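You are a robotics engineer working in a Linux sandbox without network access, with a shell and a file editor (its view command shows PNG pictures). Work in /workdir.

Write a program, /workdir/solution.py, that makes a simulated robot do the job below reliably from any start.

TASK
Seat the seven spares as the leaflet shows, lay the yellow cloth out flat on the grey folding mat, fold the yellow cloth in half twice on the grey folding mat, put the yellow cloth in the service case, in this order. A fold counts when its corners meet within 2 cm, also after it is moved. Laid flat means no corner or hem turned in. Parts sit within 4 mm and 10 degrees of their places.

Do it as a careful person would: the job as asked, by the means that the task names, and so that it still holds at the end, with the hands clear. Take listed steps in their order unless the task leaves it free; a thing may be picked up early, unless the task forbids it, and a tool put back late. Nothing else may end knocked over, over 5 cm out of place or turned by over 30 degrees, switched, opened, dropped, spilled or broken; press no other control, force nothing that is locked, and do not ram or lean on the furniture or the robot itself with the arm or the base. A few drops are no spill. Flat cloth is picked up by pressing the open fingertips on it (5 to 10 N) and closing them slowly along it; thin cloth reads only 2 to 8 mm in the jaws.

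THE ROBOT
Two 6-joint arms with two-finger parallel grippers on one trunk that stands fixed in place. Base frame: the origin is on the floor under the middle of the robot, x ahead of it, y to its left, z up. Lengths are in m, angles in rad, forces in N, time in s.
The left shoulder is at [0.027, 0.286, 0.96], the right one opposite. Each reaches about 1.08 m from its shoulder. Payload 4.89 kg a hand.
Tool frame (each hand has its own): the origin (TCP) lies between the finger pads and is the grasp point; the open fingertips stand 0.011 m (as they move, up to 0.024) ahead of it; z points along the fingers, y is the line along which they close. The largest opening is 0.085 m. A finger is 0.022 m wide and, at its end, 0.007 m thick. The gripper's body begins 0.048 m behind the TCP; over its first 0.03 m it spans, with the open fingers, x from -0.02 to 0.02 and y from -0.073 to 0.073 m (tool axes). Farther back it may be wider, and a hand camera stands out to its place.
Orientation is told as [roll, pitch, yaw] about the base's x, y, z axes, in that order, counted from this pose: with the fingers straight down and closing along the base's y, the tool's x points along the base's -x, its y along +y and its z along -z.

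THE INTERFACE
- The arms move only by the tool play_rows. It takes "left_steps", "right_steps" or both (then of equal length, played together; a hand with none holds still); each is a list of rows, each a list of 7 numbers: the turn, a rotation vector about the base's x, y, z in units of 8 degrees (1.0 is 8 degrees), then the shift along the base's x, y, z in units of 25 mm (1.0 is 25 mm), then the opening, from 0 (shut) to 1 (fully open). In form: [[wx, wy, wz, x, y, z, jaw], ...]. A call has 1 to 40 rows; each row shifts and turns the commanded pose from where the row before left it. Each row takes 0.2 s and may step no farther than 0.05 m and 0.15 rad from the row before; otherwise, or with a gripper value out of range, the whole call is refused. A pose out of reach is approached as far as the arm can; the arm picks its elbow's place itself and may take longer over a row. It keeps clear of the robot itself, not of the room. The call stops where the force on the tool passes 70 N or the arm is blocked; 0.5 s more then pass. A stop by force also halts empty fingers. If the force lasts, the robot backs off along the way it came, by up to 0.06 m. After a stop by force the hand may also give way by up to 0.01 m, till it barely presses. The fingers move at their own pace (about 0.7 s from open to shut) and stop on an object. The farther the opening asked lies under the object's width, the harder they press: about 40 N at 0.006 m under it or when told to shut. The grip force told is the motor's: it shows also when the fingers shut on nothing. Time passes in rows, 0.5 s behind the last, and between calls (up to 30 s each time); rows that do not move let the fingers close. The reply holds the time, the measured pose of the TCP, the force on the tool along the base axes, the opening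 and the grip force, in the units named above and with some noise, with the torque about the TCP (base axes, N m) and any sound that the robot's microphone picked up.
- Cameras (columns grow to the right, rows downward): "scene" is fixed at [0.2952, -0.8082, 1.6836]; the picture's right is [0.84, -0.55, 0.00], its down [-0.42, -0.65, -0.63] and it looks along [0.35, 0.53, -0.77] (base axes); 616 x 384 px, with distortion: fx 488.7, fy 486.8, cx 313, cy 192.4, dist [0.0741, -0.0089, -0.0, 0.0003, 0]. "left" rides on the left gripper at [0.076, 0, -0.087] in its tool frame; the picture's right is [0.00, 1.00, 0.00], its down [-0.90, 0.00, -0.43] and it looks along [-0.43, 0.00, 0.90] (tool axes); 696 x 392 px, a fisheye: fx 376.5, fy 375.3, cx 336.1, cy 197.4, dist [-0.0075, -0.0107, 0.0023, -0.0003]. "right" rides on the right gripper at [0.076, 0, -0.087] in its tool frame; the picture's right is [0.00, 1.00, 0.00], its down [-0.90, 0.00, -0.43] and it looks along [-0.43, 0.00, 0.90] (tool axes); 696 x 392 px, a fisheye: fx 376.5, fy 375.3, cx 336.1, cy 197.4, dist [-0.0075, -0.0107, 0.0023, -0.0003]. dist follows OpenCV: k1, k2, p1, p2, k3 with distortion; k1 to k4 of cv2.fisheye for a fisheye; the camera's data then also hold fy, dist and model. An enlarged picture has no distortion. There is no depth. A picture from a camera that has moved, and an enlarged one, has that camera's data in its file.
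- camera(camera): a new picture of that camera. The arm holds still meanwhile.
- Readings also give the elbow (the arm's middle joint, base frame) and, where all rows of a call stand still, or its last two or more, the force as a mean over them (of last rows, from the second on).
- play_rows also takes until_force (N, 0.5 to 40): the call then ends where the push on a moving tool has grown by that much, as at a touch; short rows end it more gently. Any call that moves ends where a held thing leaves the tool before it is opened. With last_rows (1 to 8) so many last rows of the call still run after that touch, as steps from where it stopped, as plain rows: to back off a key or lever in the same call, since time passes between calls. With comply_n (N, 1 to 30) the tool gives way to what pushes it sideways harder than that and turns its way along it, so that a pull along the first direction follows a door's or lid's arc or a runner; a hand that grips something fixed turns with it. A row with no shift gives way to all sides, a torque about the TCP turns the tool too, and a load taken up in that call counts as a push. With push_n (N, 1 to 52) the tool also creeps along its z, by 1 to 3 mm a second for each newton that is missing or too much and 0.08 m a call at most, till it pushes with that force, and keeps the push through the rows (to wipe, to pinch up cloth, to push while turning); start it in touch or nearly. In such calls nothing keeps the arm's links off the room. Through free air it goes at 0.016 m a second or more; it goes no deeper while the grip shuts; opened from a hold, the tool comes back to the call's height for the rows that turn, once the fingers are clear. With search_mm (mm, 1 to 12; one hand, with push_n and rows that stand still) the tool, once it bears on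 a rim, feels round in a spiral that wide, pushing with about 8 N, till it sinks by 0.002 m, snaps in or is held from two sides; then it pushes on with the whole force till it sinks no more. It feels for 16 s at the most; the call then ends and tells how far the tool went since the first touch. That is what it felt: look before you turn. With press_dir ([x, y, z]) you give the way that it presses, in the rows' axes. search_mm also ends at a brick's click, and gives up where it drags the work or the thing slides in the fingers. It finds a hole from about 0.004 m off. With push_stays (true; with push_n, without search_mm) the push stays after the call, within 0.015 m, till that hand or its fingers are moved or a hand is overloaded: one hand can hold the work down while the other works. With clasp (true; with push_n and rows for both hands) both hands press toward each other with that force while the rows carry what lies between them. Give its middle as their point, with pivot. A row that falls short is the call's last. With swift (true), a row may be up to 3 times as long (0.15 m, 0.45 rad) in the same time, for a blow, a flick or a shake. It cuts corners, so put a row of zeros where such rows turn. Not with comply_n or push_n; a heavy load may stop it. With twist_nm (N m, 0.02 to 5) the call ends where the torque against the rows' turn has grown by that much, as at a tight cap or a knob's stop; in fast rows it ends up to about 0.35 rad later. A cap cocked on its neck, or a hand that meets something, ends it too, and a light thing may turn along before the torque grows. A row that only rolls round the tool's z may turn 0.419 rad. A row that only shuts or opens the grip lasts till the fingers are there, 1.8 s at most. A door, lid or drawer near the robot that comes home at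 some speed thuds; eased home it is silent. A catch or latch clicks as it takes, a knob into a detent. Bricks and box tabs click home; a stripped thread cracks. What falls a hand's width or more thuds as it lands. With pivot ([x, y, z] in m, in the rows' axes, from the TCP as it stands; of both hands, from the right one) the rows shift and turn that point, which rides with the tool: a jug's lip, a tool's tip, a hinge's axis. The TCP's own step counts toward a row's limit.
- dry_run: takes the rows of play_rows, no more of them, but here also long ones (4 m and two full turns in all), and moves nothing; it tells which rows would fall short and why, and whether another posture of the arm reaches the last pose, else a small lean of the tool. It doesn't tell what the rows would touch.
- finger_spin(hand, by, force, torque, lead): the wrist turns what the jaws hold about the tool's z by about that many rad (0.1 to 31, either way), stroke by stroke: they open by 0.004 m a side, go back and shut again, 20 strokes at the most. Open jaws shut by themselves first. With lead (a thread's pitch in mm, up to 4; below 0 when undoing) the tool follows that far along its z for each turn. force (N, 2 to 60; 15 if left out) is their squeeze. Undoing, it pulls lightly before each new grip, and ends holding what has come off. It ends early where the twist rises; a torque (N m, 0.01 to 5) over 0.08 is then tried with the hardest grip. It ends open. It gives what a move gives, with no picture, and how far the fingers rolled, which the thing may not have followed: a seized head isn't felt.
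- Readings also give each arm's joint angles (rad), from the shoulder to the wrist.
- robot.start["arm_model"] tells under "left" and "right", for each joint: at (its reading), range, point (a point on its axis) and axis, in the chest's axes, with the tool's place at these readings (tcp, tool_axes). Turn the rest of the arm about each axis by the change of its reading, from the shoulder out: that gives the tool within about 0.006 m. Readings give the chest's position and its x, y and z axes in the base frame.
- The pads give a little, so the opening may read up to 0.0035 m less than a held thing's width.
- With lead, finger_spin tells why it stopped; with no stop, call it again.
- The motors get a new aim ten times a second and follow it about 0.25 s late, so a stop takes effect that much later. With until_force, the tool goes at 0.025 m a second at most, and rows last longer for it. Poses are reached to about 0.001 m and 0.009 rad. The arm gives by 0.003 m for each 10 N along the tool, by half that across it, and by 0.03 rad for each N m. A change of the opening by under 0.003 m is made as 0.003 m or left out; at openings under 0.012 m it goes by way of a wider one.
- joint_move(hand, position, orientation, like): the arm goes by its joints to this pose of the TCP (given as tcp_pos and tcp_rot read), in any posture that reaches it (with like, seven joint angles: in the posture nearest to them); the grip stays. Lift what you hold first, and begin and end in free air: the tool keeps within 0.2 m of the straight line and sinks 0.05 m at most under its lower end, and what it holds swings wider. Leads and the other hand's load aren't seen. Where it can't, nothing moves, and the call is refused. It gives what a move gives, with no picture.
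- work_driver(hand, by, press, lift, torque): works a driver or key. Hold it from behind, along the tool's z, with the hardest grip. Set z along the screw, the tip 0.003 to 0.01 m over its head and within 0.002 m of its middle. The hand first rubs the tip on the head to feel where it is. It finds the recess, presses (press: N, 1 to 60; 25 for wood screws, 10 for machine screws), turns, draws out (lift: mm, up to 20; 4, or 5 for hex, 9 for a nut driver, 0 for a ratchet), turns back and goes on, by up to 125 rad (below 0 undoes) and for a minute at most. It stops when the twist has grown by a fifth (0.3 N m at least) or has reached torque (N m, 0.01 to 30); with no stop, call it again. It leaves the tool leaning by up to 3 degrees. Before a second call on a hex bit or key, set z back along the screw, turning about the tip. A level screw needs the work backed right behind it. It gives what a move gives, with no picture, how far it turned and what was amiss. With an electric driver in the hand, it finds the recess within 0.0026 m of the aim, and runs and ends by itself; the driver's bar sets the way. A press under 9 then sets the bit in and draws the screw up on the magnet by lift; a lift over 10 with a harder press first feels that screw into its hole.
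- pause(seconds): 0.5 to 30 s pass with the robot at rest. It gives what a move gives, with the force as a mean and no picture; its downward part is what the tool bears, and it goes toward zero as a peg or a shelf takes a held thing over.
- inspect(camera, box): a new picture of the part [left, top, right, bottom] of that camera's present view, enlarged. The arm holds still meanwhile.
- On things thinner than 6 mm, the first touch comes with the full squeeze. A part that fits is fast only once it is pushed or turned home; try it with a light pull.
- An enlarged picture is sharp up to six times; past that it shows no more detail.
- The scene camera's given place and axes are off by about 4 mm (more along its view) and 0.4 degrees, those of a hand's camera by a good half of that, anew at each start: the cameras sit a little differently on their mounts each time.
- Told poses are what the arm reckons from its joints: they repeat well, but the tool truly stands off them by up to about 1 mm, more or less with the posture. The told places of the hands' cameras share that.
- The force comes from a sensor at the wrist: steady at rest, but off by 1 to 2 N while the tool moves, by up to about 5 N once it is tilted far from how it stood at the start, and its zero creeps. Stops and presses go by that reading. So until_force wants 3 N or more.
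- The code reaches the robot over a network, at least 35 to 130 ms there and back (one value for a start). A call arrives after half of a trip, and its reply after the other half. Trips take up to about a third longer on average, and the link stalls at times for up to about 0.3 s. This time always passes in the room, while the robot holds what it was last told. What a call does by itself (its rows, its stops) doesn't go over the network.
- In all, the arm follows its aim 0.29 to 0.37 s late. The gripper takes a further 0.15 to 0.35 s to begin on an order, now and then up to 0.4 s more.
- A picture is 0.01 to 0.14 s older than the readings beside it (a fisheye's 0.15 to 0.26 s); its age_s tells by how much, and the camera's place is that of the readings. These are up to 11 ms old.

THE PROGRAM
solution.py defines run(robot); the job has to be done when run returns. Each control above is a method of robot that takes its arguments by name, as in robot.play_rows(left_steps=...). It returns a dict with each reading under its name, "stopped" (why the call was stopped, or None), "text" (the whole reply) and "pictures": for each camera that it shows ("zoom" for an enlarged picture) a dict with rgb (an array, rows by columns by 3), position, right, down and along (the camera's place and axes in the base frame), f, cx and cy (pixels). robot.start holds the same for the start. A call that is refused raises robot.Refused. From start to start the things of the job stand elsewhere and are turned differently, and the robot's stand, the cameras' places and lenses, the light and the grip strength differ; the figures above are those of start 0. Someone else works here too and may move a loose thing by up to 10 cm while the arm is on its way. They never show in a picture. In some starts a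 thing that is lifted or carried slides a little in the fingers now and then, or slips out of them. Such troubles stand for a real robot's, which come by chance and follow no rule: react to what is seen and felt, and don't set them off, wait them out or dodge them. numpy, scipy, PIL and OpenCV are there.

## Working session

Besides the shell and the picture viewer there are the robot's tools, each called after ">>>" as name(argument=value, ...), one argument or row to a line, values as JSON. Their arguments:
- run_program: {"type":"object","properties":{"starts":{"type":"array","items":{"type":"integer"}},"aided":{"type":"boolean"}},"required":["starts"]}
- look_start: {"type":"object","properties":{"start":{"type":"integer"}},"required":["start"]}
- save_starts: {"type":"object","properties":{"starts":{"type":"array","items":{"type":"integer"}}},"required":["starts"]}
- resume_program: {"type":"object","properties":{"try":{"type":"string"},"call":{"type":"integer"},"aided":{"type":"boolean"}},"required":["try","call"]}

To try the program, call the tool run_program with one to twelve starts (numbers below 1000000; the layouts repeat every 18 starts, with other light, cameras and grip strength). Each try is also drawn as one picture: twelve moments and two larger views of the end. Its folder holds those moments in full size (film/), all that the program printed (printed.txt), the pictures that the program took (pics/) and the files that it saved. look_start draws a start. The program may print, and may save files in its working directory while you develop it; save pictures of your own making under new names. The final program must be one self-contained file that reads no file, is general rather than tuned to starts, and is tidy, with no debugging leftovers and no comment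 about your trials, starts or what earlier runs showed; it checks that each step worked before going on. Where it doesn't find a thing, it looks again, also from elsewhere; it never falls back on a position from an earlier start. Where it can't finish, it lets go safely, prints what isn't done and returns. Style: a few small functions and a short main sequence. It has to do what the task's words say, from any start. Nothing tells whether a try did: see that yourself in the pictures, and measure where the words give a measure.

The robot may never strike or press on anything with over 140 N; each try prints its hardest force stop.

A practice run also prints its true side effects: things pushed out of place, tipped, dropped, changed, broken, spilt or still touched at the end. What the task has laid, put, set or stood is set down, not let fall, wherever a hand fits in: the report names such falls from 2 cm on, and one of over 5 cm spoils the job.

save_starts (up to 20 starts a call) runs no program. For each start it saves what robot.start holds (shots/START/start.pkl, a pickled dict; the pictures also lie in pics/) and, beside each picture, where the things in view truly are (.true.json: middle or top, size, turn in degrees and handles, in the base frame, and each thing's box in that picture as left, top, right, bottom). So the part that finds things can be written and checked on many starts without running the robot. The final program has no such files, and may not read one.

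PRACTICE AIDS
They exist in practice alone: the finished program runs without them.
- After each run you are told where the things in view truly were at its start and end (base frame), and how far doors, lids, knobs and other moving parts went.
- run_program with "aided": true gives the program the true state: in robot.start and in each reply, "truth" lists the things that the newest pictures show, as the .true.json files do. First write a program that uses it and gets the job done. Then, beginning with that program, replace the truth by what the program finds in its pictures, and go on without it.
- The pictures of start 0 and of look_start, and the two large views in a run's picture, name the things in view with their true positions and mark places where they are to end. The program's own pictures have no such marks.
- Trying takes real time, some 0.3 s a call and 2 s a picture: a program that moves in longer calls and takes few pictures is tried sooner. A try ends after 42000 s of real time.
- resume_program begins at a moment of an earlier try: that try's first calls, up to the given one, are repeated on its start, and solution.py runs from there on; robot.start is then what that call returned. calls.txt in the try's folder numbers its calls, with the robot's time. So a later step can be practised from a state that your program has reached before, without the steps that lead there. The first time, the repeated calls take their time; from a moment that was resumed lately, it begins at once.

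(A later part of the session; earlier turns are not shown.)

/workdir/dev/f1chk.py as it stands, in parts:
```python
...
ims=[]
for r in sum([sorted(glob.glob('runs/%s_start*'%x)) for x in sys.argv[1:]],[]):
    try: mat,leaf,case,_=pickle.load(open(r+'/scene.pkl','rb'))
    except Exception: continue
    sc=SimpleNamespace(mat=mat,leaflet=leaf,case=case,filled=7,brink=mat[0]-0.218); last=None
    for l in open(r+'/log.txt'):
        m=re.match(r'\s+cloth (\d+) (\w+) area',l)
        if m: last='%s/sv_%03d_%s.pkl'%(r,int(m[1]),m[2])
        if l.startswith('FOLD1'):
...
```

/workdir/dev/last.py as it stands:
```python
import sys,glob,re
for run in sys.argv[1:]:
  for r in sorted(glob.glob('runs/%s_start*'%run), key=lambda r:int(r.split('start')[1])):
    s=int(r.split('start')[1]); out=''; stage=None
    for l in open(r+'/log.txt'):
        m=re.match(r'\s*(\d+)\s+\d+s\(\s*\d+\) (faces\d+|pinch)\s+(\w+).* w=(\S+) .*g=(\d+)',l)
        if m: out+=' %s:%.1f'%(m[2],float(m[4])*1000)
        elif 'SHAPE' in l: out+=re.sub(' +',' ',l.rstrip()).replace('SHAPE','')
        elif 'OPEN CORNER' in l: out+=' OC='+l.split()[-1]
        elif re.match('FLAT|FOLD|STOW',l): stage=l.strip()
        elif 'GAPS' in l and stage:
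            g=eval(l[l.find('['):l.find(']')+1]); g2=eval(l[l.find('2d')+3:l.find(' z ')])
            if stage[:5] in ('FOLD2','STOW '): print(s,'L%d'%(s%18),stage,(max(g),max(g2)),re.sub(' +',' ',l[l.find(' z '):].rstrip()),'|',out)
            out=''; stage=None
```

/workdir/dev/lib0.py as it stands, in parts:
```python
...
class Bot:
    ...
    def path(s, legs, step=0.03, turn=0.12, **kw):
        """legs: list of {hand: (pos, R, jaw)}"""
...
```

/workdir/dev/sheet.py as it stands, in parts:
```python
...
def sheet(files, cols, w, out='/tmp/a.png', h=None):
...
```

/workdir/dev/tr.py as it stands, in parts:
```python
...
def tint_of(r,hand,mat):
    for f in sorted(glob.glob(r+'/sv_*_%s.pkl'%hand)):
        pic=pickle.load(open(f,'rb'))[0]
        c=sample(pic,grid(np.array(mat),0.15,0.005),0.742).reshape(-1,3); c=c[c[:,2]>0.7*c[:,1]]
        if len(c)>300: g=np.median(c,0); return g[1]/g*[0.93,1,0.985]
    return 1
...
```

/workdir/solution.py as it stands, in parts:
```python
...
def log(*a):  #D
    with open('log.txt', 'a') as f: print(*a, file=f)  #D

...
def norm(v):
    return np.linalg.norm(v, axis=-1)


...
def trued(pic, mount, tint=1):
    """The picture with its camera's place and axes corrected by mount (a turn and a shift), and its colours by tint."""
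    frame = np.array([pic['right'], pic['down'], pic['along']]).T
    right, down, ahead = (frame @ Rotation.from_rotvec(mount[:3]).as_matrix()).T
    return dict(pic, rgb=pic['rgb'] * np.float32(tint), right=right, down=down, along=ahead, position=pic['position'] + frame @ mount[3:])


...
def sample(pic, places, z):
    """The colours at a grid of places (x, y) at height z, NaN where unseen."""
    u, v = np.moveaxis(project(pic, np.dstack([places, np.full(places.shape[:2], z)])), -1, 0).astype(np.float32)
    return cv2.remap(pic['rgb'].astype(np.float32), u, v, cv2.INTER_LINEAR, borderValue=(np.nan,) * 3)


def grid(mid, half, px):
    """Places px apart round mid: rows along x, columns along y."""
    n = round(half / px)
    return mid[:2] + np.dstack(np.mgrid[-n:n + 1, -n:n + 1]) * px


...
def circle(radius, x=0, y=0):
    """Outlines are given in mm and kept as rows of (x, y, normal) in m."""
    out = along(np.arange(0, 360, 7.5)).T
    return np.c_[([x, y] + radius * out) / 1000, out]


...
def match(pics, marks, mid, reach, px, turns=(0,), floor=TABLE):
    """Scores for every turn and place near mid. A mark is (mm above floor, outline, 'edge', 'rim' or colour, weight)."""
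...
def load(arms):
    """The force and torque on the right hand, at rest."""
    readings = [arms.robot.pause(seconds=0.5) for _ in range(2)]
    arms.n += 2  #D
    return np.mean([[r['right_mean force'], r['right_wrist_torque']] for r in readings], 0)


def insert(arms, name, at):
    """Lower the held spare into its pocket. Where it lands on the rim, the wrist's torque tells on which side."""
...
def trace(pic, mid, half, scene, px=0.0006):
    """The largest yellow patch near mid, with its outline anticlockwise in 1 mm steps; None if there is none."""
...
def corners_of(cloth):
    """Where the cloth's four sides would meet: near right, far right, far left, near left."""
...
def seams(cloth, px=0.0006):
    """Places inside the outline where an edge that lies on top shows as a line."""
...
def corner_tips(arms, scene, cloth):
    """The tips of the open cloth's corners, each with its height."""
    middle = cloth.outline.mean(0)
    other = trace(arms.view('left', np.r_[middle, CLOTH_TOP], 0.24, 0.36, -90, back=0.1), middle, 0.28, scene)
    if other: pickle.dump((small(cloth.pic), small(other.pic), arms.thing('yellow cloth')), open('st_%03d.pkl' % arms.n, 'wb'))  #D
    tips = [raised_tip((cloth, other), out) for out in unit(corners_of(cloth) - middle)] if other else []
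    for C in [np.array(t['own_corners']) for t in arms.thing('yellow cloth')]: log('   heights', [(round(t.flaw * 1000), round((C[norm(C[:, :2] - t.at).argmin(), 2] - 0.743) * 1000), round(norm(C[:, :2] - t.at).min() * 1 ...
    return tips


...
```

View /tmp/a.png

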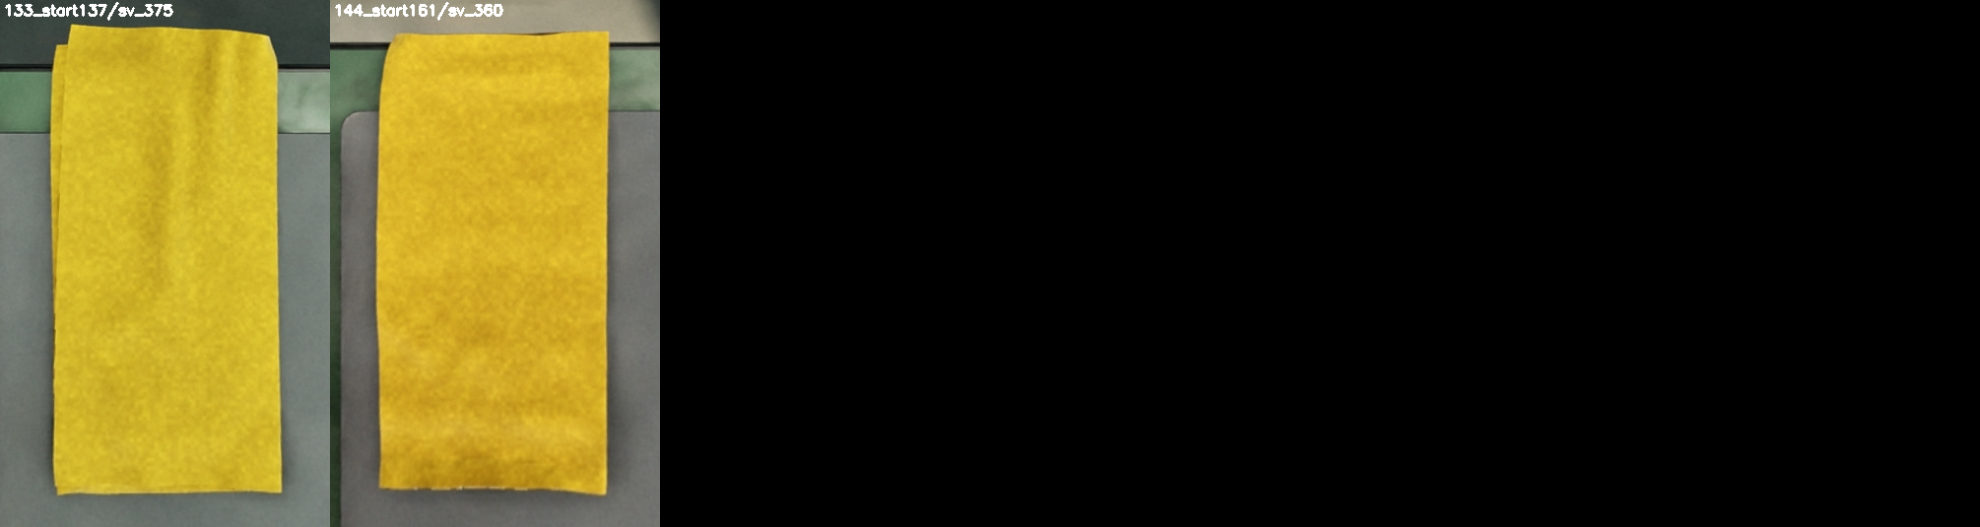

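```bash
cd /workdir && python3 dev/last.py 128 133 144 | cut -c1-230
```

```text
108 L0 FOLD2 2 220 450 (13, 9)  z [ 0. 11. 11. 1.] 0.27 |  faces45:2.4 faces45:2.4  [ 2.2 6.2 -1.2 -0.7] fill 1.022 tips [1.1 0.5 2.7 7.1 0.7]
108 L0 STOW 3 241 491 (19, 14)  z [ 2. 14. 14. 3.] 0.26 |  pinch:6.8  [ 1.4 1.4 -0.5 -0.8] fill 1.007 tips [1. 0.5 4.3 8.1 0.6]
109 L1 FOLD2 2 242 502 (135, 135)  z [ 0. 17. 15. 2.] 0.27 |  faces45:2.5 faces45:7.6  [10.9 -2.1 -1.3 0.2] fill 1.015 tips [1. 2.8 0.5 0.6]
109 L1 STOW None 262 536 (130, 130)  z [ 3. 15. 14. 2.] 0.27 |  pinch:7.6  [ 1.2 20.6 1.8 -9.2] fill 1.018 tips [1.7 8.7 1.4 1. 0.8 2.4]
110 L2 FOLD2 2 226 419 (12, 11)  z [1. 5. 7. 0.] 0.27 |  faces35:11.2 faces35:2.5  [-0.1 5. -1.6 -1.4] fill 1.005 tips [0.8 1.1 1.9 0.5]
110 L2 STOW 3 246 450 (24, 17)  z [12. 20. 19. 2.] 0.26 |  pinch:7.2  [ 3.5 -1.1 0.1 1. ] fill 1.018 tips [0.7 1.7 0.5 0.7]
111 L3 FOLD2 2 352 714 (125, 124)  z [ 0. 13. 20. 1.] 0.26 |  faces45:2.3 faces45:2.1  [-2.9 0.5 2.3 -1. ] fill 0.993 tips [0.9 1.2 0.7 0.7]
111 L3 STOW None 373 753 (130, 129)  z [ 2. 21. 25. 2.] 0.26 |  pinch:3.6
112 L4 FOLD2 2 237 465 (10, 9)  z [3. 0. 1. 2.] 0.27 |  faces45:2.5 faces45:2.5  [ 0.5 2.4 -3.4 -0.8] fill 0.997 tips [1. 0.9 0.7 1.3]
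112 L4 STOW 3 257 498 (10, 10)  z [7. 2. 2. 2.] 0.25 |  pinch:7.5  [ 2.8 -8.3 -0.5 1.3] fill 0.986 tips [1.1 2.2 0.4 0.6]
113 L5 FOLD2 2 205 397 (14, 11)  z [ 4. 8. 10. 0.] 0.27 |  faces45:2.9 faces45:2.3  [ 1.9 3.1 -0.6 0.5] fill 1.021 tips [1. 1.1 0.4 0.8]
113 L5 STOW 3 225 429 (10, 9)  z [4. 6. 9. 2.] 0.26 |  pinch:7.5  [ 1.7 -5.5 -0.2 -1.9] fill 0.984 tips [0.9 0.9 0.5 0.6]
115 L7 FOLD2 2 312 600 (10, 10)  z [3. 3. 6. 4.] 0.27 |  faces45:2.7 faces45:2.3  [ 1.3 0.3 -1.4 0.1] fill 1.002 tips [1. 0.5 0.4 0.6]
115 L7 STOW 3 332 634 (12, 12)  z [5. 6. 8. 5.] 0.26 |  pinch:6.6  [ 3.3 -7.6 1.9 -0.8] fill 0.992 tips [0.6 1.5 0.6 0.4]
116 L8 FOLD2 2 237 467 (14, 10)  z [ 0. 10. 10. 0.] 0.27 |  faces45:2.8 faces45:3.2  [-0.9 4.1 -1.9 -1.8] fill 1.001 tips [1.1 0.5 0.8 0.6]
116 L8 STOW 3 257 501 (12, 11)  z [ 2. 12. 9. 3.] 0.25 |  pinch:7.6  [ 2.7 -4.7 1.5 -1.4] fill 0.995 tips [1. 0.8 0.8 0.5]
117 L9 FOLD2 2 266 500 (10, 10)  z [2. 0. 5. 2.] 0.25 |  faces45:2.5 faces45:2.5  [ 1.3 -1.6 1.2 -1. ] fill 1.003 tips [1.2 0.5 0.6 0.8]
117 L9 STOW None 286 532 (133, 131)  z [ 2. 26. 4. 2.] 0.25 |  pinch:8.4
120 L12 FOLD2 2 203 388 (9, 8)  z [2. 4. 5. 0.] 0.27 |  faces45:2.5 faces45:2.5  [ 1.2 0.9 -3.4 -0.9] fill 0.995 tips [0.8 0.9 0.5 0.7]
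120 L12 STOW 3 223 421 (19, 11)  z [ 8. 16. 19. 2.] 0.26 |  pinch:7.2  [ 2.3 -5.6 0.9 -1.5] fill 0.996 tips [0.6 1.3 0.4 0.6]
121 L13 FOLD2 2 310 658 (19, 11)  z [18. 12. 0. 16.] 0.26 |  faces45:2.7 faces45:2.3  [-4.3 0.7 1.2 -0.9] fill 0.991 tips [1.1 0.6 1.2 0.5]
121 L13 STOW 3 330 692 (14, 13)  z [18. 16. 11. 22.] 0.25 |  pinch:4.9  [-5.5 -1.9 1.9 1.3] fill 0.981 tips [1.2 0.7 5.2 5.7 3. 0.5]
122 L14 FOLD2 2 241 448 (10, 9)  z [0. 2. 4. 7.] 0.26 |  faces45:2.3 faces45:2.3  [ 5.9 3. -0.5 0.8] fill 1.031 tips [0.8 0.7 0.5 0.6]
122 L14 STOW 3 261 480 (10, 9)  z [ 2. 3. 6. 10.] 0.26 |  pinch:7.3  [ 3.3 -1.8 1.2 -0.4] fill 1.012 tips [0.7 0.8 0.4 0.5]
129 L3 FOLD2 2 733 1454 (13, 9)  z [ 0. 11. 7. 1.] 0.27 |  faces45:2.5 faces45:3.1  [ 4.6 4.5 -1.4 -1.4] fill 1.020 tips [0.8 1.1 1.3 0.5] seams 55
129 L3 STOW 3 754 1490 (16, 16)  z [ 2. 8. 10. 3.] 0.27 |  pinch:8.1  [ 9.4 4.8 13.4 -1.4] fill 1.076 tips [0.7 6.8 7.5 4.7 4.8 6.3 6.2 0.6] seams 1388
132 L6 FOLD2 2 498 926 (12, 10)  z [11. 7. 0. 11.] 0.26 |  faces45:2.4 faces45:2.4  [-0.4 1.2 -1.1 -0.6] fill 0.998 tips [0.7 0.3 1.1 0.7] seams 719
132 L6 STOW 3 519 964 (13, 13)  z [10. 8. 6. 6.] 0.26 |  pinch:5.1  [ 2.4 -4.8 2.5 -1.3] fill 0.999 tips [0.6 1.9 7.4 6.3 0.6] seams 1136
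134 L8 FOLD2 None 460 865 (131, 131)  z [ 0. 12. 17. 2.] 0.27 |  faces45:2.8 faces45:9.2  [ 5.6 5.6 -2.4 0.3] fill 1.030 tips [0.9 0.7 1.4 0.6] seams 6133
134 L8 FOLD2 2 748 1484 (13, 11)  z [ 0. 3. 2. 12.] 0.27 |  faces45:2.4 faces45:2.4  [ 3.5 6.1 -3. 0.3] fill 1.022 tips [0.7 1.2 2. 0.7] seams 178
134 L8 STOW 3 769 1521 (18, 17)  z [ 5. 8. 6. 12.] 0.25 |  pinch:8.4  [ 1.1 -7.7 -0.4 -0.5] fill 0.968 tips [0.5 3.2 3.2 5.6 9. 0.4] seams 1532
136 L10 FOLD2 2 553 1010 (15, 13)  z [ 0. 1. 3. 10.] 0.26 |  faces45:2.4 faces45:2.0  [ 0.5 -0.4 1.2 -0.6] fill 1.000 tips [0.9 0.4 0.8 0.6] seams 192
136 L10 STOW None 574 1047 (39, 26)  z [ 4. 2. 31. 33.] 0.24 |  pinch:6.8  [ 9.7 -22.2 2.6 1.6] fill 0.963 tips [0.7 7. 2. 4.9 4.4 0.6] seams 903
141 L15 FOLD2 2 452 802 (9, 9)  z [4. 5. 9. 9.] 0.27 |  faces45:2.5 faces45:2.5  [ 6.9 3.5 -1.4 -1.7] fill 1.025 tips [0.9 0.6 1.3 0.5] seams 23
141 L15 STOW 3 473 840 (23, 9)  z [ 7. 10. 27. 29.] 0.25 |  pinch:6.8  [ 5.3 -16.8 1.8 -2.8] fill 0.969 tips [0.6 7.5 0.8 6.5 6.5 0.5] seams 405
143 L17 FOLD2 None 764 1464 (24, 22)  z [ 6. 4. 18. 0.] 0.26 |  faces5:4.1 faces5:3.5  [ 7.1 0.5 -5.5 -0.1] fill 0.996 tips [1.2 0.8 1.6 0.7] seams 1632
146 L2 FOLD2 2 430 776 (12, 12)  z [4. 0. 1. 0.] 0.26 |  faces35:2.7 faces35:2.4  [ 1.1 0.3 -1.1 1.1] fill 1.005 tips [0.6 0.9 0.7 0.6] seams 10
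146 L2 STOW 3 451 813 (37, 11)  z [38. 2. 24. 31.] 0.25 |  pinch:7.7  [ 4.4 -13.5 -0.3 2. ] fill 0.981 tips [0.7 1.6 0.5 0.5] seams 0
153 L9 FOLD2 2 523 952 (11, 6)  z [ 6. 0. 10. 5.] 0.26 |  faces45:2.8 faces45:2.4  [ 0.2 -1.1 0.7 -1.6] fill 0.995 tips [0.8 0.5 0.9 0.7] seams 0
153 L9 STOW 3 544 990 (17, 13)  z [ 6. 2. 15. 5.] 0.25 |  pinch:7.6  [ 2.5 -13.5 3.8 -2.2] fill 0.976 tips [0.7 0.4 1. 0.7] seams 25
145 L1 FOLD2 2 243 481 (16, 8)  z [ 1. 5. 16. 0.] 0.26 |  faces60:2.5 faces60:2.5  [-1.5 1.4 -1.5 1. ] fill 0.995 tips [0.5 0.5 1.3 0.6] seams 0 OC=16
145 L1 STOW 3 262 515 (22, 8)  z [ 2. 10. 23. 2.] 0.25 |  pinch:9.1  [ 0.8 -3.4 0.9 0.4] fill 0.997 tips [0.6 0.7 0.6 0.8] seams 0 OC=21
147 L3 FOLD2 2 209 438 (11, 2)  z [ 0. 11. 9. 2.] 0.25 |  faces60:2.7 faces60:2.4  [-0.1 -0.7 -2.6 0.3] fill 0.990 tips [0.7 0.6 0.7 0.6] seams 0 OC=13
147 L3 STOW 3 228 473 (21, 4)  z [ 2. 23. 16. 5.] 0.25 |  pinch:8.4  [ 3.1 -4.7 -2.1 -3.4] fill 0.984 tips [0.5 0.3 0.5 0.6] seams 0 OC=23
148 L4 FOLD2 2 302 662 (9, 4)  z [8. 0. 3. 4.] 0.26 |  faces60:2.7 faces60:2.4  [-6.2 -1.4 0.3 1.5] fill 0.981 tips [0.7 0.8 0.5 0.9] seams 0 OC=5
148 L4 STOW 3 321 701 (11, 5)  z [12. 2. 3. 3.] 0.26 |  pinch:7.2  [-2. -4.2 2.7 0.8] fill 0.993 tips [0.5 0.8 0.6 0.7] seams 4 OC=11
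149 L5 FOLD2 2 276 567 (38, 31)  z [ 6. 5. 0. 26.] 0.27 |  faces45:2.4 faces45:1.6  [-0.4 -4.9 -1.1 1.6] fill 0.977 tips [0.7 0.8 0.4 0.9] seams 1488 OC=8
149 L5 STOW 3 295 602 (40, 29)  z [ 6. 4. 2. 32.] 0.25 |  pinch:7.2  [ 1.5 -6.5 3. -0.8] fill 0.989 tips [0.8 0.9 0.6 0.8] seams 648 OC=15
151 L7 FOLD2 2 217 494 (17, 16)  z [7. 8. 1. 7.] 0.27 |  faces60:2.3 faces60:2.3  [-1.7 7.1 -2.1 -0.9] fill 1.007 tips [0.9 1.8 0.4 0.8] seams 486 OC=6
151 L7 STOW 3 236 534 (17, 13)  z [10. 8. 2. 13.] 0.25 |  pinch:6.4  [ -3.5 -11.5 0.2 -3. ] fill 0.948 tips [0.7 1.4 0.4 0.4] seams 491 OC=12
152 L8 FOLD2 2 233 457 (13, 11)  z [0. 2. 8. 9.] 0.27 |  faces60:2.4 faces60:2.4  [ 5.6 4.2 -2. -0.8] fill 1.023 tips [0.5 0.9 1. 0.5] seams 106 OC=7
152 L8 STOW 3 252 492 (18, 11)  z [ 3. 6. 10. 18.] 0.26 |  pinch:7.6  [ 2.6 -5.1 -0.8 -3.3] fill 0.981 tips [0.5 3.1 2.5 0.4 0.5] seams 87 OC=11
157 L13 FOLD2 2 247 530 (13, 10)  z [ 0. 1. 3. 10.] 0.26 |  faces60:2.7 faces60:2.3  [ 1.7 1.1 1.2 -0.4] fill 1.010 tips [0.9 0.5 0.7 0.5] seams 6 OC=4
157 L13 STOW 3 266 566 (14, 9)  z [ 2. 2. 3. 13.] 0.25 |  pinch:7.2  [ 0.5 -4.7 4.1 -1.8] fill 0.995 tips [0.8 1. 0.6 0.5] seams 31 OC=-3
158 L14 FOLD2 None 428 857 (23, 15)  z [20. 12. 0. 3.] 0.25 |  faces45:2.9 faces45:2.3  [ 6.6 -2.6 -1.1 3.2] fill 1.018 tips [0.6 1.2 0.4 0.6] seams 1656 OC=20
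160 L16 FOLD2 2 263 528 (8, 6)  z [6. 8. 0. 1.] 0.25 |  faces60:2.4 faces60:2.4  [-7.9 0.6 -8.6 1.3] fill 0.957 tips [1. 0.5 1.1 0.9] seams 112 OC=6
160 L16 STOW 3 282 563 (10, 8)  z [ 9. 12. 2. 3.] 0.25 |  pinch:6.8  [-12. -5. -2.3 -0.9] fill 0.940 tips [0.9 0.6 0.5 0.7] seams 124 OC=8
```

```bash
cd /workdir && cat > dev/oc.py <<'E'
import sys,glob,pickle,re
sys.path.insert(0,'.')
import numpy as np, cv2
from solution import *
import solution; solution.log=lambda *a:None
from dev.tr import tint_of
from dev.sheet import sheet
ims=[]
for r in sum([sorted(glob.glob('runs/%s_start*'%x)) for x in sys.argv[1:]],[]):
    try: mat,leaf,case,_=pickle.load(open(r+'/scene.pkl','rb'))
    except Exception: continue
    sc=SimpleNamespace(mat=mat,leaflet=leaf,case=case,filled=7,brink=mat[0]-0.218); last=None
    for l in open(r+'/log.txt'):
        m=re.match(r'\s+cloth (\d+) (\w+) area',l)
        if m: last='%s/sv_%03d_%s.pkl'%(r,int(m[1]),m[2])
        if l.startswith(('FOLD2','STOW')):
            pic,tr,mid=pickle.load(open(last,'rb')); pic=trued(pic,np.zeros(6),tint_of(r,last[:-4].split('_')[-1],mat)); c=trace(pic,mid,0.24,sc)
            if not c.area<0.4: continue
            C=np.array(tr['own_corners']); g=norm(C[:,None]-C).max(); g2=norm(C[:,None,:2]-C[:,:2]).max()
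            cs=corners_of(c); S=seams(c); d=norm(S-cs[1]); dep=np.array([cv2.pointPolygonTest(np.float32(c.outline),tuple(p),True) for p in S])
            near=((d<0.06)&(dep>0.012)).sum() if len(S) else 0
            print(last[5:-4],l.split()[:2],'gap %d %d'%(g*1000,g2*1000),'seams',len(S),'near',near)
            if g2>0.0125 or near>30:
                mid=cs[1]+[-0.035,0.035]; im=np.nan_to_num(sample(pic,grid(mid,0.06,0.0004),0.744)).clip(0,255).astype(np.uint8)[...,::-1].copy()
                for p in S[::6]: cv2.circle(im,tuple(np.int32((p-mid)/0.0004+150)[::-1]),0,(255,0,0))
                for p in C: cv2.circle(im,tuple(np.int32((p[:2]-mid)/0.0004+150)[::-1]),3,(0,0,255),-1)
                cv2.putText(im,last[9:-9]+' %d/%d %d'%(g*1000,g2*1000,near),(3,15),0,0.5,(255,255,255),2); ims.append(im)
sheet(ims,6,300)
E
python3 dev/oc.py 128 133 144
```

```text
128_start108/sv_220_left ['FOLD2', '2'] gap 13 8 seams 382 near 0
128_start108/sv_241_right ['STOW', '3'] gap 18 14 seams 200 near 0
128_start109/sv_242_left ['FOLD2', '2'] gap 134 134 seams 5615 near 0
128_start109/sv_262_right ['STOW', 'None'] gap 130 130 seams 5330 near 0
128_start110/sv_226_left ['FOLD2', '2'] gap 11 10 seams 1 near 0
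128_start110/sv_246_right ['STOW', '3'] gap 23 16 seams 0 near 0
128_start111/sv_352_left ['FOLD2', '2'] gap 124 124 seams 6402 near 0
128_start111/sv_373_right ['STOW', 'None'] gap 130 128 seams 6037 near 829
128_start112/sv_237_left ['FOLD2', '2'] gap 9 9 seams 0 near 0
128_start112/sv_257_right ['STOW', '3'] gap 10 10 seams 0 near 0
128_start113/sv_205_left ['FOLD2', '2'] gap 13 10 seams 0 near 0
128_start113/sv_225_right ['STOW', '3'] gap 9 8 seams 0 near 0
128_start115/sv_312_left ['FOLD2', '2'] gap 10 10 seams 0 near 0
128_start115/sv_332_right ['STOW', '3'] gap 12 12 seams 0 near 0
128_start116/sv_237_left ['FOLD2', '2'] gap 14 10 seams 71 near 0
128_start116/sv_257_right ['STOW', '3'] gap 12 10 seams 104 near 0
128_start117/sv_266_left ['FOLD2', '2'] gap 10 10 seams 26 near 0
128_start117/sv_286_right ['STOW', 'None'] gap 133 130 seams 4114 near 150
128_start120/sv_203_left ['FOLD2', '2'] gap 8 7 seams 0 near 0
128_start120/sv_223_right ['STOW', '3'] gap 18 10 seams 0 near 0
128_start121/sv_310_left ['FOLD2', '2'] gap 19 11 seams 126 near 0
128_start121/sv_330_right ['STOW', '3'] gap 13 13 seams 342 near 0
128_start122/sv_241_left ['FOLD2', '2'] gap 10 9 seams 26 near 0
128_start122/sv_261_right ['STOW', '3'] gap 9 9 seams 0 near 0
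133_start129/sv_733_left ['FOLD2', '2'] gap 12 9 seams 54 near 0
133_start129/sv_754_right ['STOW', '3'] gap 15 15 seams 511 near 0
133_start132/sv_498_left ['FOLD2', '2'] gap 12 10 seams 707 near 0
133_start132/sv_519_right ['STOW', '3'] gap 13 12 seams 738 near 0
133_start134/sv_460_left ['FOLD2', 'None'] gap 130 130 seams 6107 near 0
133_start134/sv_748_left ['FOLD2', '2'] gap 13 10 seams 147 near 0
133_start134/sv_769_right ['STOW', '3'] gap 18 17 seams 1091 near 0
133_start136/sv_553_left ['FOLD2', '2'] gap 15 13 seams 222 near 13
133_start136/sv_574_right ['STOW', 'None'] gap 38 25 seams 301 near 0
133_start141/sv_452_left ['FOLD2', '2'] gap 9 9 seams 13 near 0
133_start141/sv_473_right ['STOW', '3'] gap 23 9 seams 221 near 12
133_start143/sv_764_left ['FOLD2', 'None'] gap 23 22 seams 1606 near 0
133_start146/sv_430_left ['FOLD2', '2'] gap 11 11 seams 12 near 0
133_start146/sv_451_right ['STOW', '3'] gap 36 11 seams 0 near 0
133_start153/sv_523_left ['FOLD2', '2'] gap 11 6 seams 0 near 0
133_start153/sv_544_right ['STOW', '3'] gap 17 13 seams 0 near 0
144_start145/sv_239_left ['FOLD2', '2'] gap 16 8 seams 0 near 0
144_start145/sv_259_right ['STOW', '3'] gap 21 8 seams 0 near 0
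144_start147/sv_205_left ['FOLD2', '2'] gap 11 2 seams 0 near 0
144_start147/sv_225_right ['STOW', '3'] gap 21 4 seams 0 near 0
144_start148/sv_298_left ['FOLD2', '2'] gap 9 4 seams 0 near 0
144_start148/sv_318_right ['STOW', '3'] gap 10 5 seams 0 near 0
144_start149/sv_272_left ['FOLD2', '2'] gap 37 31 seams 1402 near 526
144_start149/sv_292_right ['STOW', '3'] gap 40 28 seams 510 near 115
144_start151/sv_213_left ['FOLD2', '2'] gap 16 15 seams 559 near 0
144_start151/sv_233_right ['STOW', '3'] gap 17 13 seams 279 near 0
144_start152/sv_229_left ['FOLD2', '2'] gap 12 11 seams 102 near 0
144_start152/sv_249_right ['STOW', '3'] gap 18 11 seams 53 near 0
144_start157/sv_243_left ['FOLD2', '2'] gap 12 10 seams 6 near 0
144_start157/sv_263_right ['STOW', '3'] gap 14 8 seams 4 near 0
144_start158/sv_424_left ['FOLD2', 'None'] gap 22 14 seams 1570 near 341
144_start160/sv_259_left ['FOLD2', '2'] gap 8 6 seams 87 near 0
144_start160/sv_279_right ['STOW', '3'] gap 10 8 seams 30 near 0
```

View /tmp/a.png

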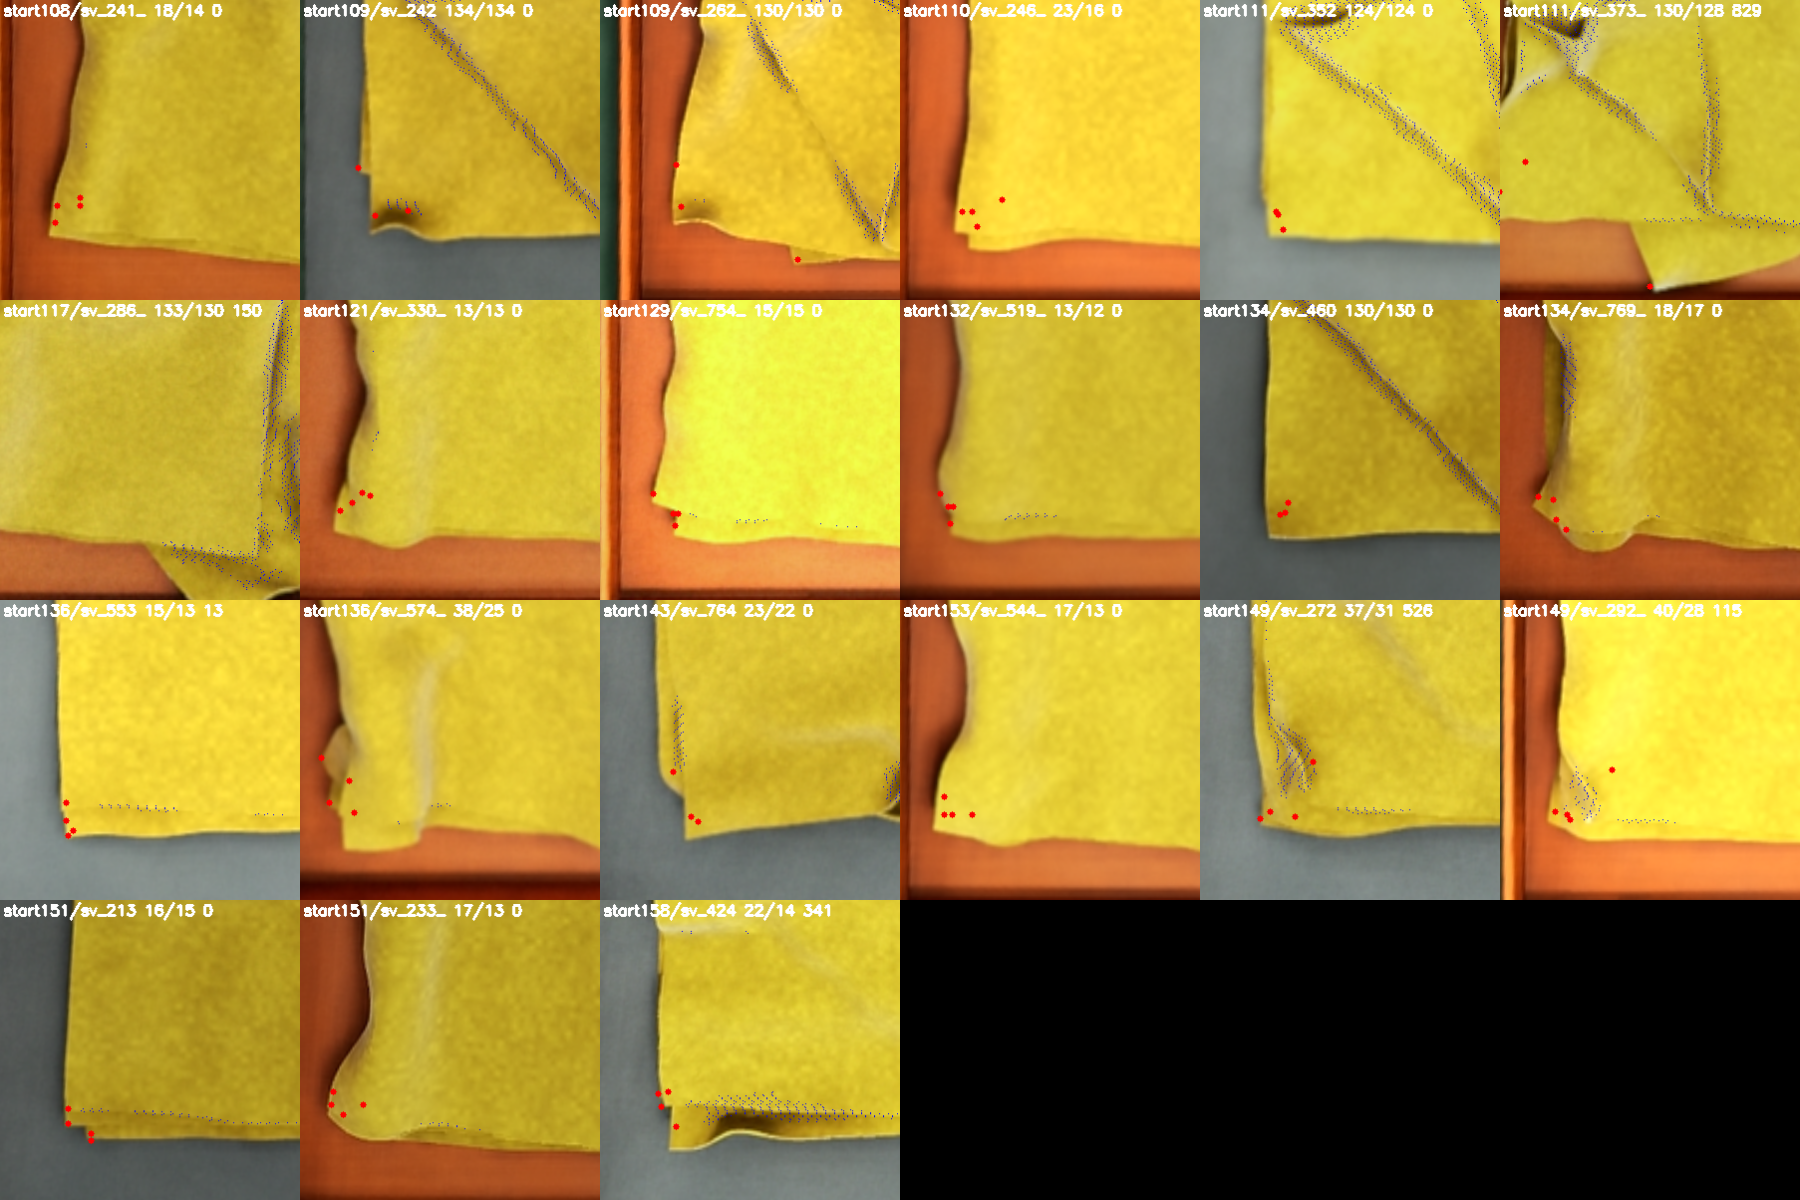

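```bash
cd /workdir && echo single-layer face grips; python3 - <<'E'
import glob,re,collections
w=[];stops=collections.Counter(); n=collections.Counter()
for r in glob.glob('runs/144_*')+glob.glob('runs/133_*'):
    L=open(r+'/log.txt').read().split('\n'); flat=False
    for i,l in enumerate(L):
        if l.startswith('FLAT'): flat=True
        if l.startswith(('FOLD1 None','FOLD2','STOW')): flat=False
        m=re.match(r'\s*(\d+)\s+\d+s\(\s*\d+\) (\w+?)\d*\s+(\w+).* w=(\S+) .*g=(\d+)',l)
        if m and m[2]=='faces' and not flat: w.append(round(float(m[4])*1000,1))
        if m: n[m[2]]+=1
        if 'STOPPED' in l:
            nxt=next((re.match(r'\s*(\d+)\s+\d+s\(\s*\d+\) (\w+?)\d*\s',x) for x in L[i+1:i+3] if re.match(r'\s*(\d+)\s+\d+s\(',x)),None)
            stops[(nxt[2] if nxt else '-', re.sub(r'[\d.]+|left hand|right hand','',l)[:70])]+=1
            if nxt and nxt[2] in('gathered','shut','tighten'): print(r,l[:60],'|',L[i+1][:130])
print(sorted(collections.Counter(w).items()))
for k,v in stops.most_common(): print(v,k)
print(n)
E
```

```text
single-layer face grips
runs/144_start157   STOPPED 215 stopped in row 8 (left hand): the held thing l | 217  456s( 893) gathered left  p=[0.8532 0.1923 0.7848] a=[ 3.  0. -0.] w=0.0027 F=[-0.4  0.1  0.3] g=7 T=[ 0.02 -0.06 -0.01]
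runs/144_start149   STOPPED 241 stopped in row 10 (left hand): the held thing  | 243  482s( 801) gathered left  p=[0.8014 0.0942 0.7844] a=[-1.  0.  0.] w=0.0024 F=[ 0.3 -0.1 -1. ] g=14 T=[ 0.02  0.04 -0.02]
runs/133_start137   STOPPED 685 stopped in row 9 (right hand): the held thing  | 687 1337s(2329) gathered left  p=[0.8097 0.0401 0.7829] a=[-3.  0. -0.] w=0.0027 F=[-2.  -0.6 -1.4] g=24 T=[ 0.11 -0.07 -0.03]
[(1.4, 4), (1.5, 33), (1.6, 29), (1.7, 15), (1.9, 7), (2.0, 27), (2.1, 5), (2.2, 1), (2.3, 1), (2.4, 2), (2.5, 2), (2.8, 1), (4.1, 1), (7.6, 1), (8.4, 1), (10.3, 1), (10.5, 3)]
19 ('-', '  STOPPED  stopped in row  (): the held thing left the tool; the comma')
3 ('gathered', '  STOPPED  stopped in row  (): the held thing left the tool; the comma')
2 ('LOST', '  STOPPED  stopped in row  (): the held thing left the tool; the comma')
1 ('faces', '  STOPPED  stopped in row  (): the held thing left the tool; the comma')
1 ('pinch', '  STOPPED  stopped in row  (): the held thing left the tool; the comma')
1 ('taut', '  STOPPED  stopped in row  (): the held thing left the tool; the comma')
Counter({'laid': 294, 'shut': 261, 'pinch': 261, 'slid': 184, 'faces': 170, 'taut': 160, 'hung': 134, 'trailed': 127, 'grip': 86, 'tighten': 74, 'down': 51, 'gathered': 49, 'up': 48, 'draped': 48, 'over': 36, 'stowed': 15, 'push': 13, 'firm': 4, 'LOST': 2, 'top': 1})
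```

```bash
cd /workdir && grep -h -B1 -A1 STOPPED runs/144_*/log.txt runs/133_*/log.txt | cut -c1-110 | awk '/^--/{print s; s=""; next}{s=s" | "substr($0,1,62)}END{print s}' | head -40
```

```text
 |    visit right [0.3645 0.0153] -135 9 -45 0.0 |   STOPPED 311 stopped in row 3 (right hand): the held thing le |    visit right [0.6304 0.017 ] -45 7 45 0.5 |   STOPPED 315 stopped in row 3 (right hand): the held thing le |   SHORT 315 right [ 0.6195  0.0291  0.8176 44.5162  0.2865 -0.
 |    visit right [0.3654 0.008 ] -134 6 -44 0.0 |   STOPPED 371 stopped in row 3 (right hand): the held thing le |   SHORT 371 right [  0.3779   0.0202   0.8174 -44.2326  -0.114
 |  91  146s( 184) shut     left  p=[0.6428 0.0351 0.7692] a=[-19 |   STOPPED 92 stopped in row 2 (left hand): the held thing left |  92  148s( 187) pinch    left  p=[0.6422 0.0353 0.786 ] a=[-19
 |    visit right [ 0.6343 -0.0371] -135 63 -45 0.0 |   STOPPED 127 stopped in row 3 (right hand): the held thing le |    cloth 131 left area 1.01 0.99 [[0.63, 0.229, 0.744], [0.905
 |    visit left [0.5338 0.2329] 135 38 45 0.0 |   STOPPED 109 stopped in row 3 (left hand): the held thing lef |   SHORT 109 left [ 0.5661  0.2006  0.8097 44.5761 -0.     -0.5
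 |    far grip 0.04 0.0 |   STOPPED 241 stopped in row 10 (left hand): the held thing le | 243  482s( 801) gathered left  p=[0.8014 0.0942 0.7844] a=[-1.
 |    visit left [0.853  0.1436] 1 37 -89 0.5 |   STOPPED 161 stopped in row 3 (left hand): the held thing lef |   SHORT 161 left [  0.8091   0.1424   0.8105 -89.4957   0.1146
 |    far grip 0.04 0.0 |   STOPPED 215 stopped in row 8 (left hand): the held thing lef | 217  456s( 893) gathered left  p=[0.8532 0.1923 0.7848] a=[ 3.
 |    overhang [13, 16] [[12, -6], [18, -8]] |   STOPPED 355 stopped in row 13 (left hand): the held thing le | 355  686s(1393) faces35  left  p=[0.4548 0.3328 0.7691] a=[-90
 |    visit right [ 0.9013 -0.0449] -46 84 44 0.5 |   STOPPED 161 stopped in row 3 (right hand): the held thing le |    cloth 165 left area 0.98 0.96 [[0.914, -0.039, 0.743], [0.9
 |    visit right [ 0.6318 -0.0083] -46 8 29 0.5 |   STOPPED 213 stopped in row 3 (right hand): the held thing le |   SHORT 213 right [ 0.6248  0.0058  0.8177 28.8765  0.2865 -0.
 |    visit left [0.6258 0.2787] 48 8 -42 0.0 |   STOPPED 339 stopped in row 3 (left hand): the held thing lef |    visit left [0.3644 0.27  ] 136 5 46 0.4
 |    visit right [0.6295 0.0328] -138 9 -48 0.0 |   STOPPED 537 stopped in row 3 (right hand): the held thing le |    cloth 541 left area 1.01 0.98 [[0.9, 0.287, 0.743], [0.891,
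 |    visit left [0.9172 0.2805] 45 21 -45 0.0 |   STOPPED 576 stopped in row 3 (left hand): the held thing lef |    cloth 579 left area 1.02 1.0 [[0.644, 0.277, 0.753], [0.642
 |    carry foot 0.036 [0. 0.] |   STOPPED 150 stopped in row 2 (right hand): the held thing le | 150  226s( 204) LOST     right p=[ 0.662  -0.479   0.8345] a=[
 |    visit left [0.822  0.1767] 43 6 -47 0.0 |   STOPPED 357 stopped in row 3 (left hand): the held thing lef |    cloth 360 left area 1.03 1.0 [[0.821, 0.177, 0.746], [0.816
 |    visit right [ 0.5404 -0.076 ] -138 10 -48 0.0 |   STOPPED 666 stopped in row 3 (right hand): the held thing le |    cloth 670 left area 1.02 0.99 [[0.826, 0.178, 0.744], [0.81
 |    visit right [ 0.5424 -0.0749] -138 9 -48 0.0 |   STOPPED 678 stopped in row 3 (right hand): the held thing le |    cloth 682 left area 1.02 0.99 [[0.826, 0.178, 0.744], [0.81
 |    far grip 0.04 0.0 |   STOPPED 685 stopped in row 9 (right hand): the held thing le | 687 1337s(2329) gathered left  p=[0.8097 0.0401 0.7829] a=[-3.
 |    visit left [0.82   0.1638] 46 9 -44 0.0 |   STOPPED 775 stopped in row 3 (left hand): the held thing lef |    cloth 778 left area 1.00 0.98 [[0.551, -0.104, 0.743], [0.5
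 |    visit left [0.8197 0.1624] 45 8 -45 0.0 |   STOPPED 785 stopped in row 3 (left hand): the held thing lef |    cloth 788 left area 1.01 0.98 [[0.551, -0.104, 0.743], [0.5
 |    carry foot 0.036 [0.   0.08] |   STOPPED 124 stopped in row 2 (right hand): the held thing le | 124  184s( 184) LOST     right p=[ 0.7102 -0.4735  0.8287] a=[
 | 373  630s( 990) pinch    right p=[0.7142 0.1523 0.7848] a=[122 |   STOPPED 374 stopped in row 12 (left hand): the held thing le |   SHORT 374 left [  0.6745   0.2028   1.08   -90.       0.    
 |    visit right [ 0.9105 -0.0377] -45 7 45 0.0 |   STOPPED 687 stopped in row 3 (right hand): the held thing le |    cloth 691 left area 1.01 1.0 [[0.909, -0.035, 0.754], [0.90
 | 810 1548s(3094) pinch    right p=[0.5006 0.1776 0.7832] a=[54. |   STOPPED 811 stopped in row 13 (left hand): the held thing le |    span before 0.250
 |    visit left [0.76   0.1677] 0 13 90 0.5 |   STOPPED 358 stopped in row 3 (left hand): the held thing lef |   SHORT 358 left [ 0.7248  0.1681  0.8149 89.7246  0.1146 -0.2
```

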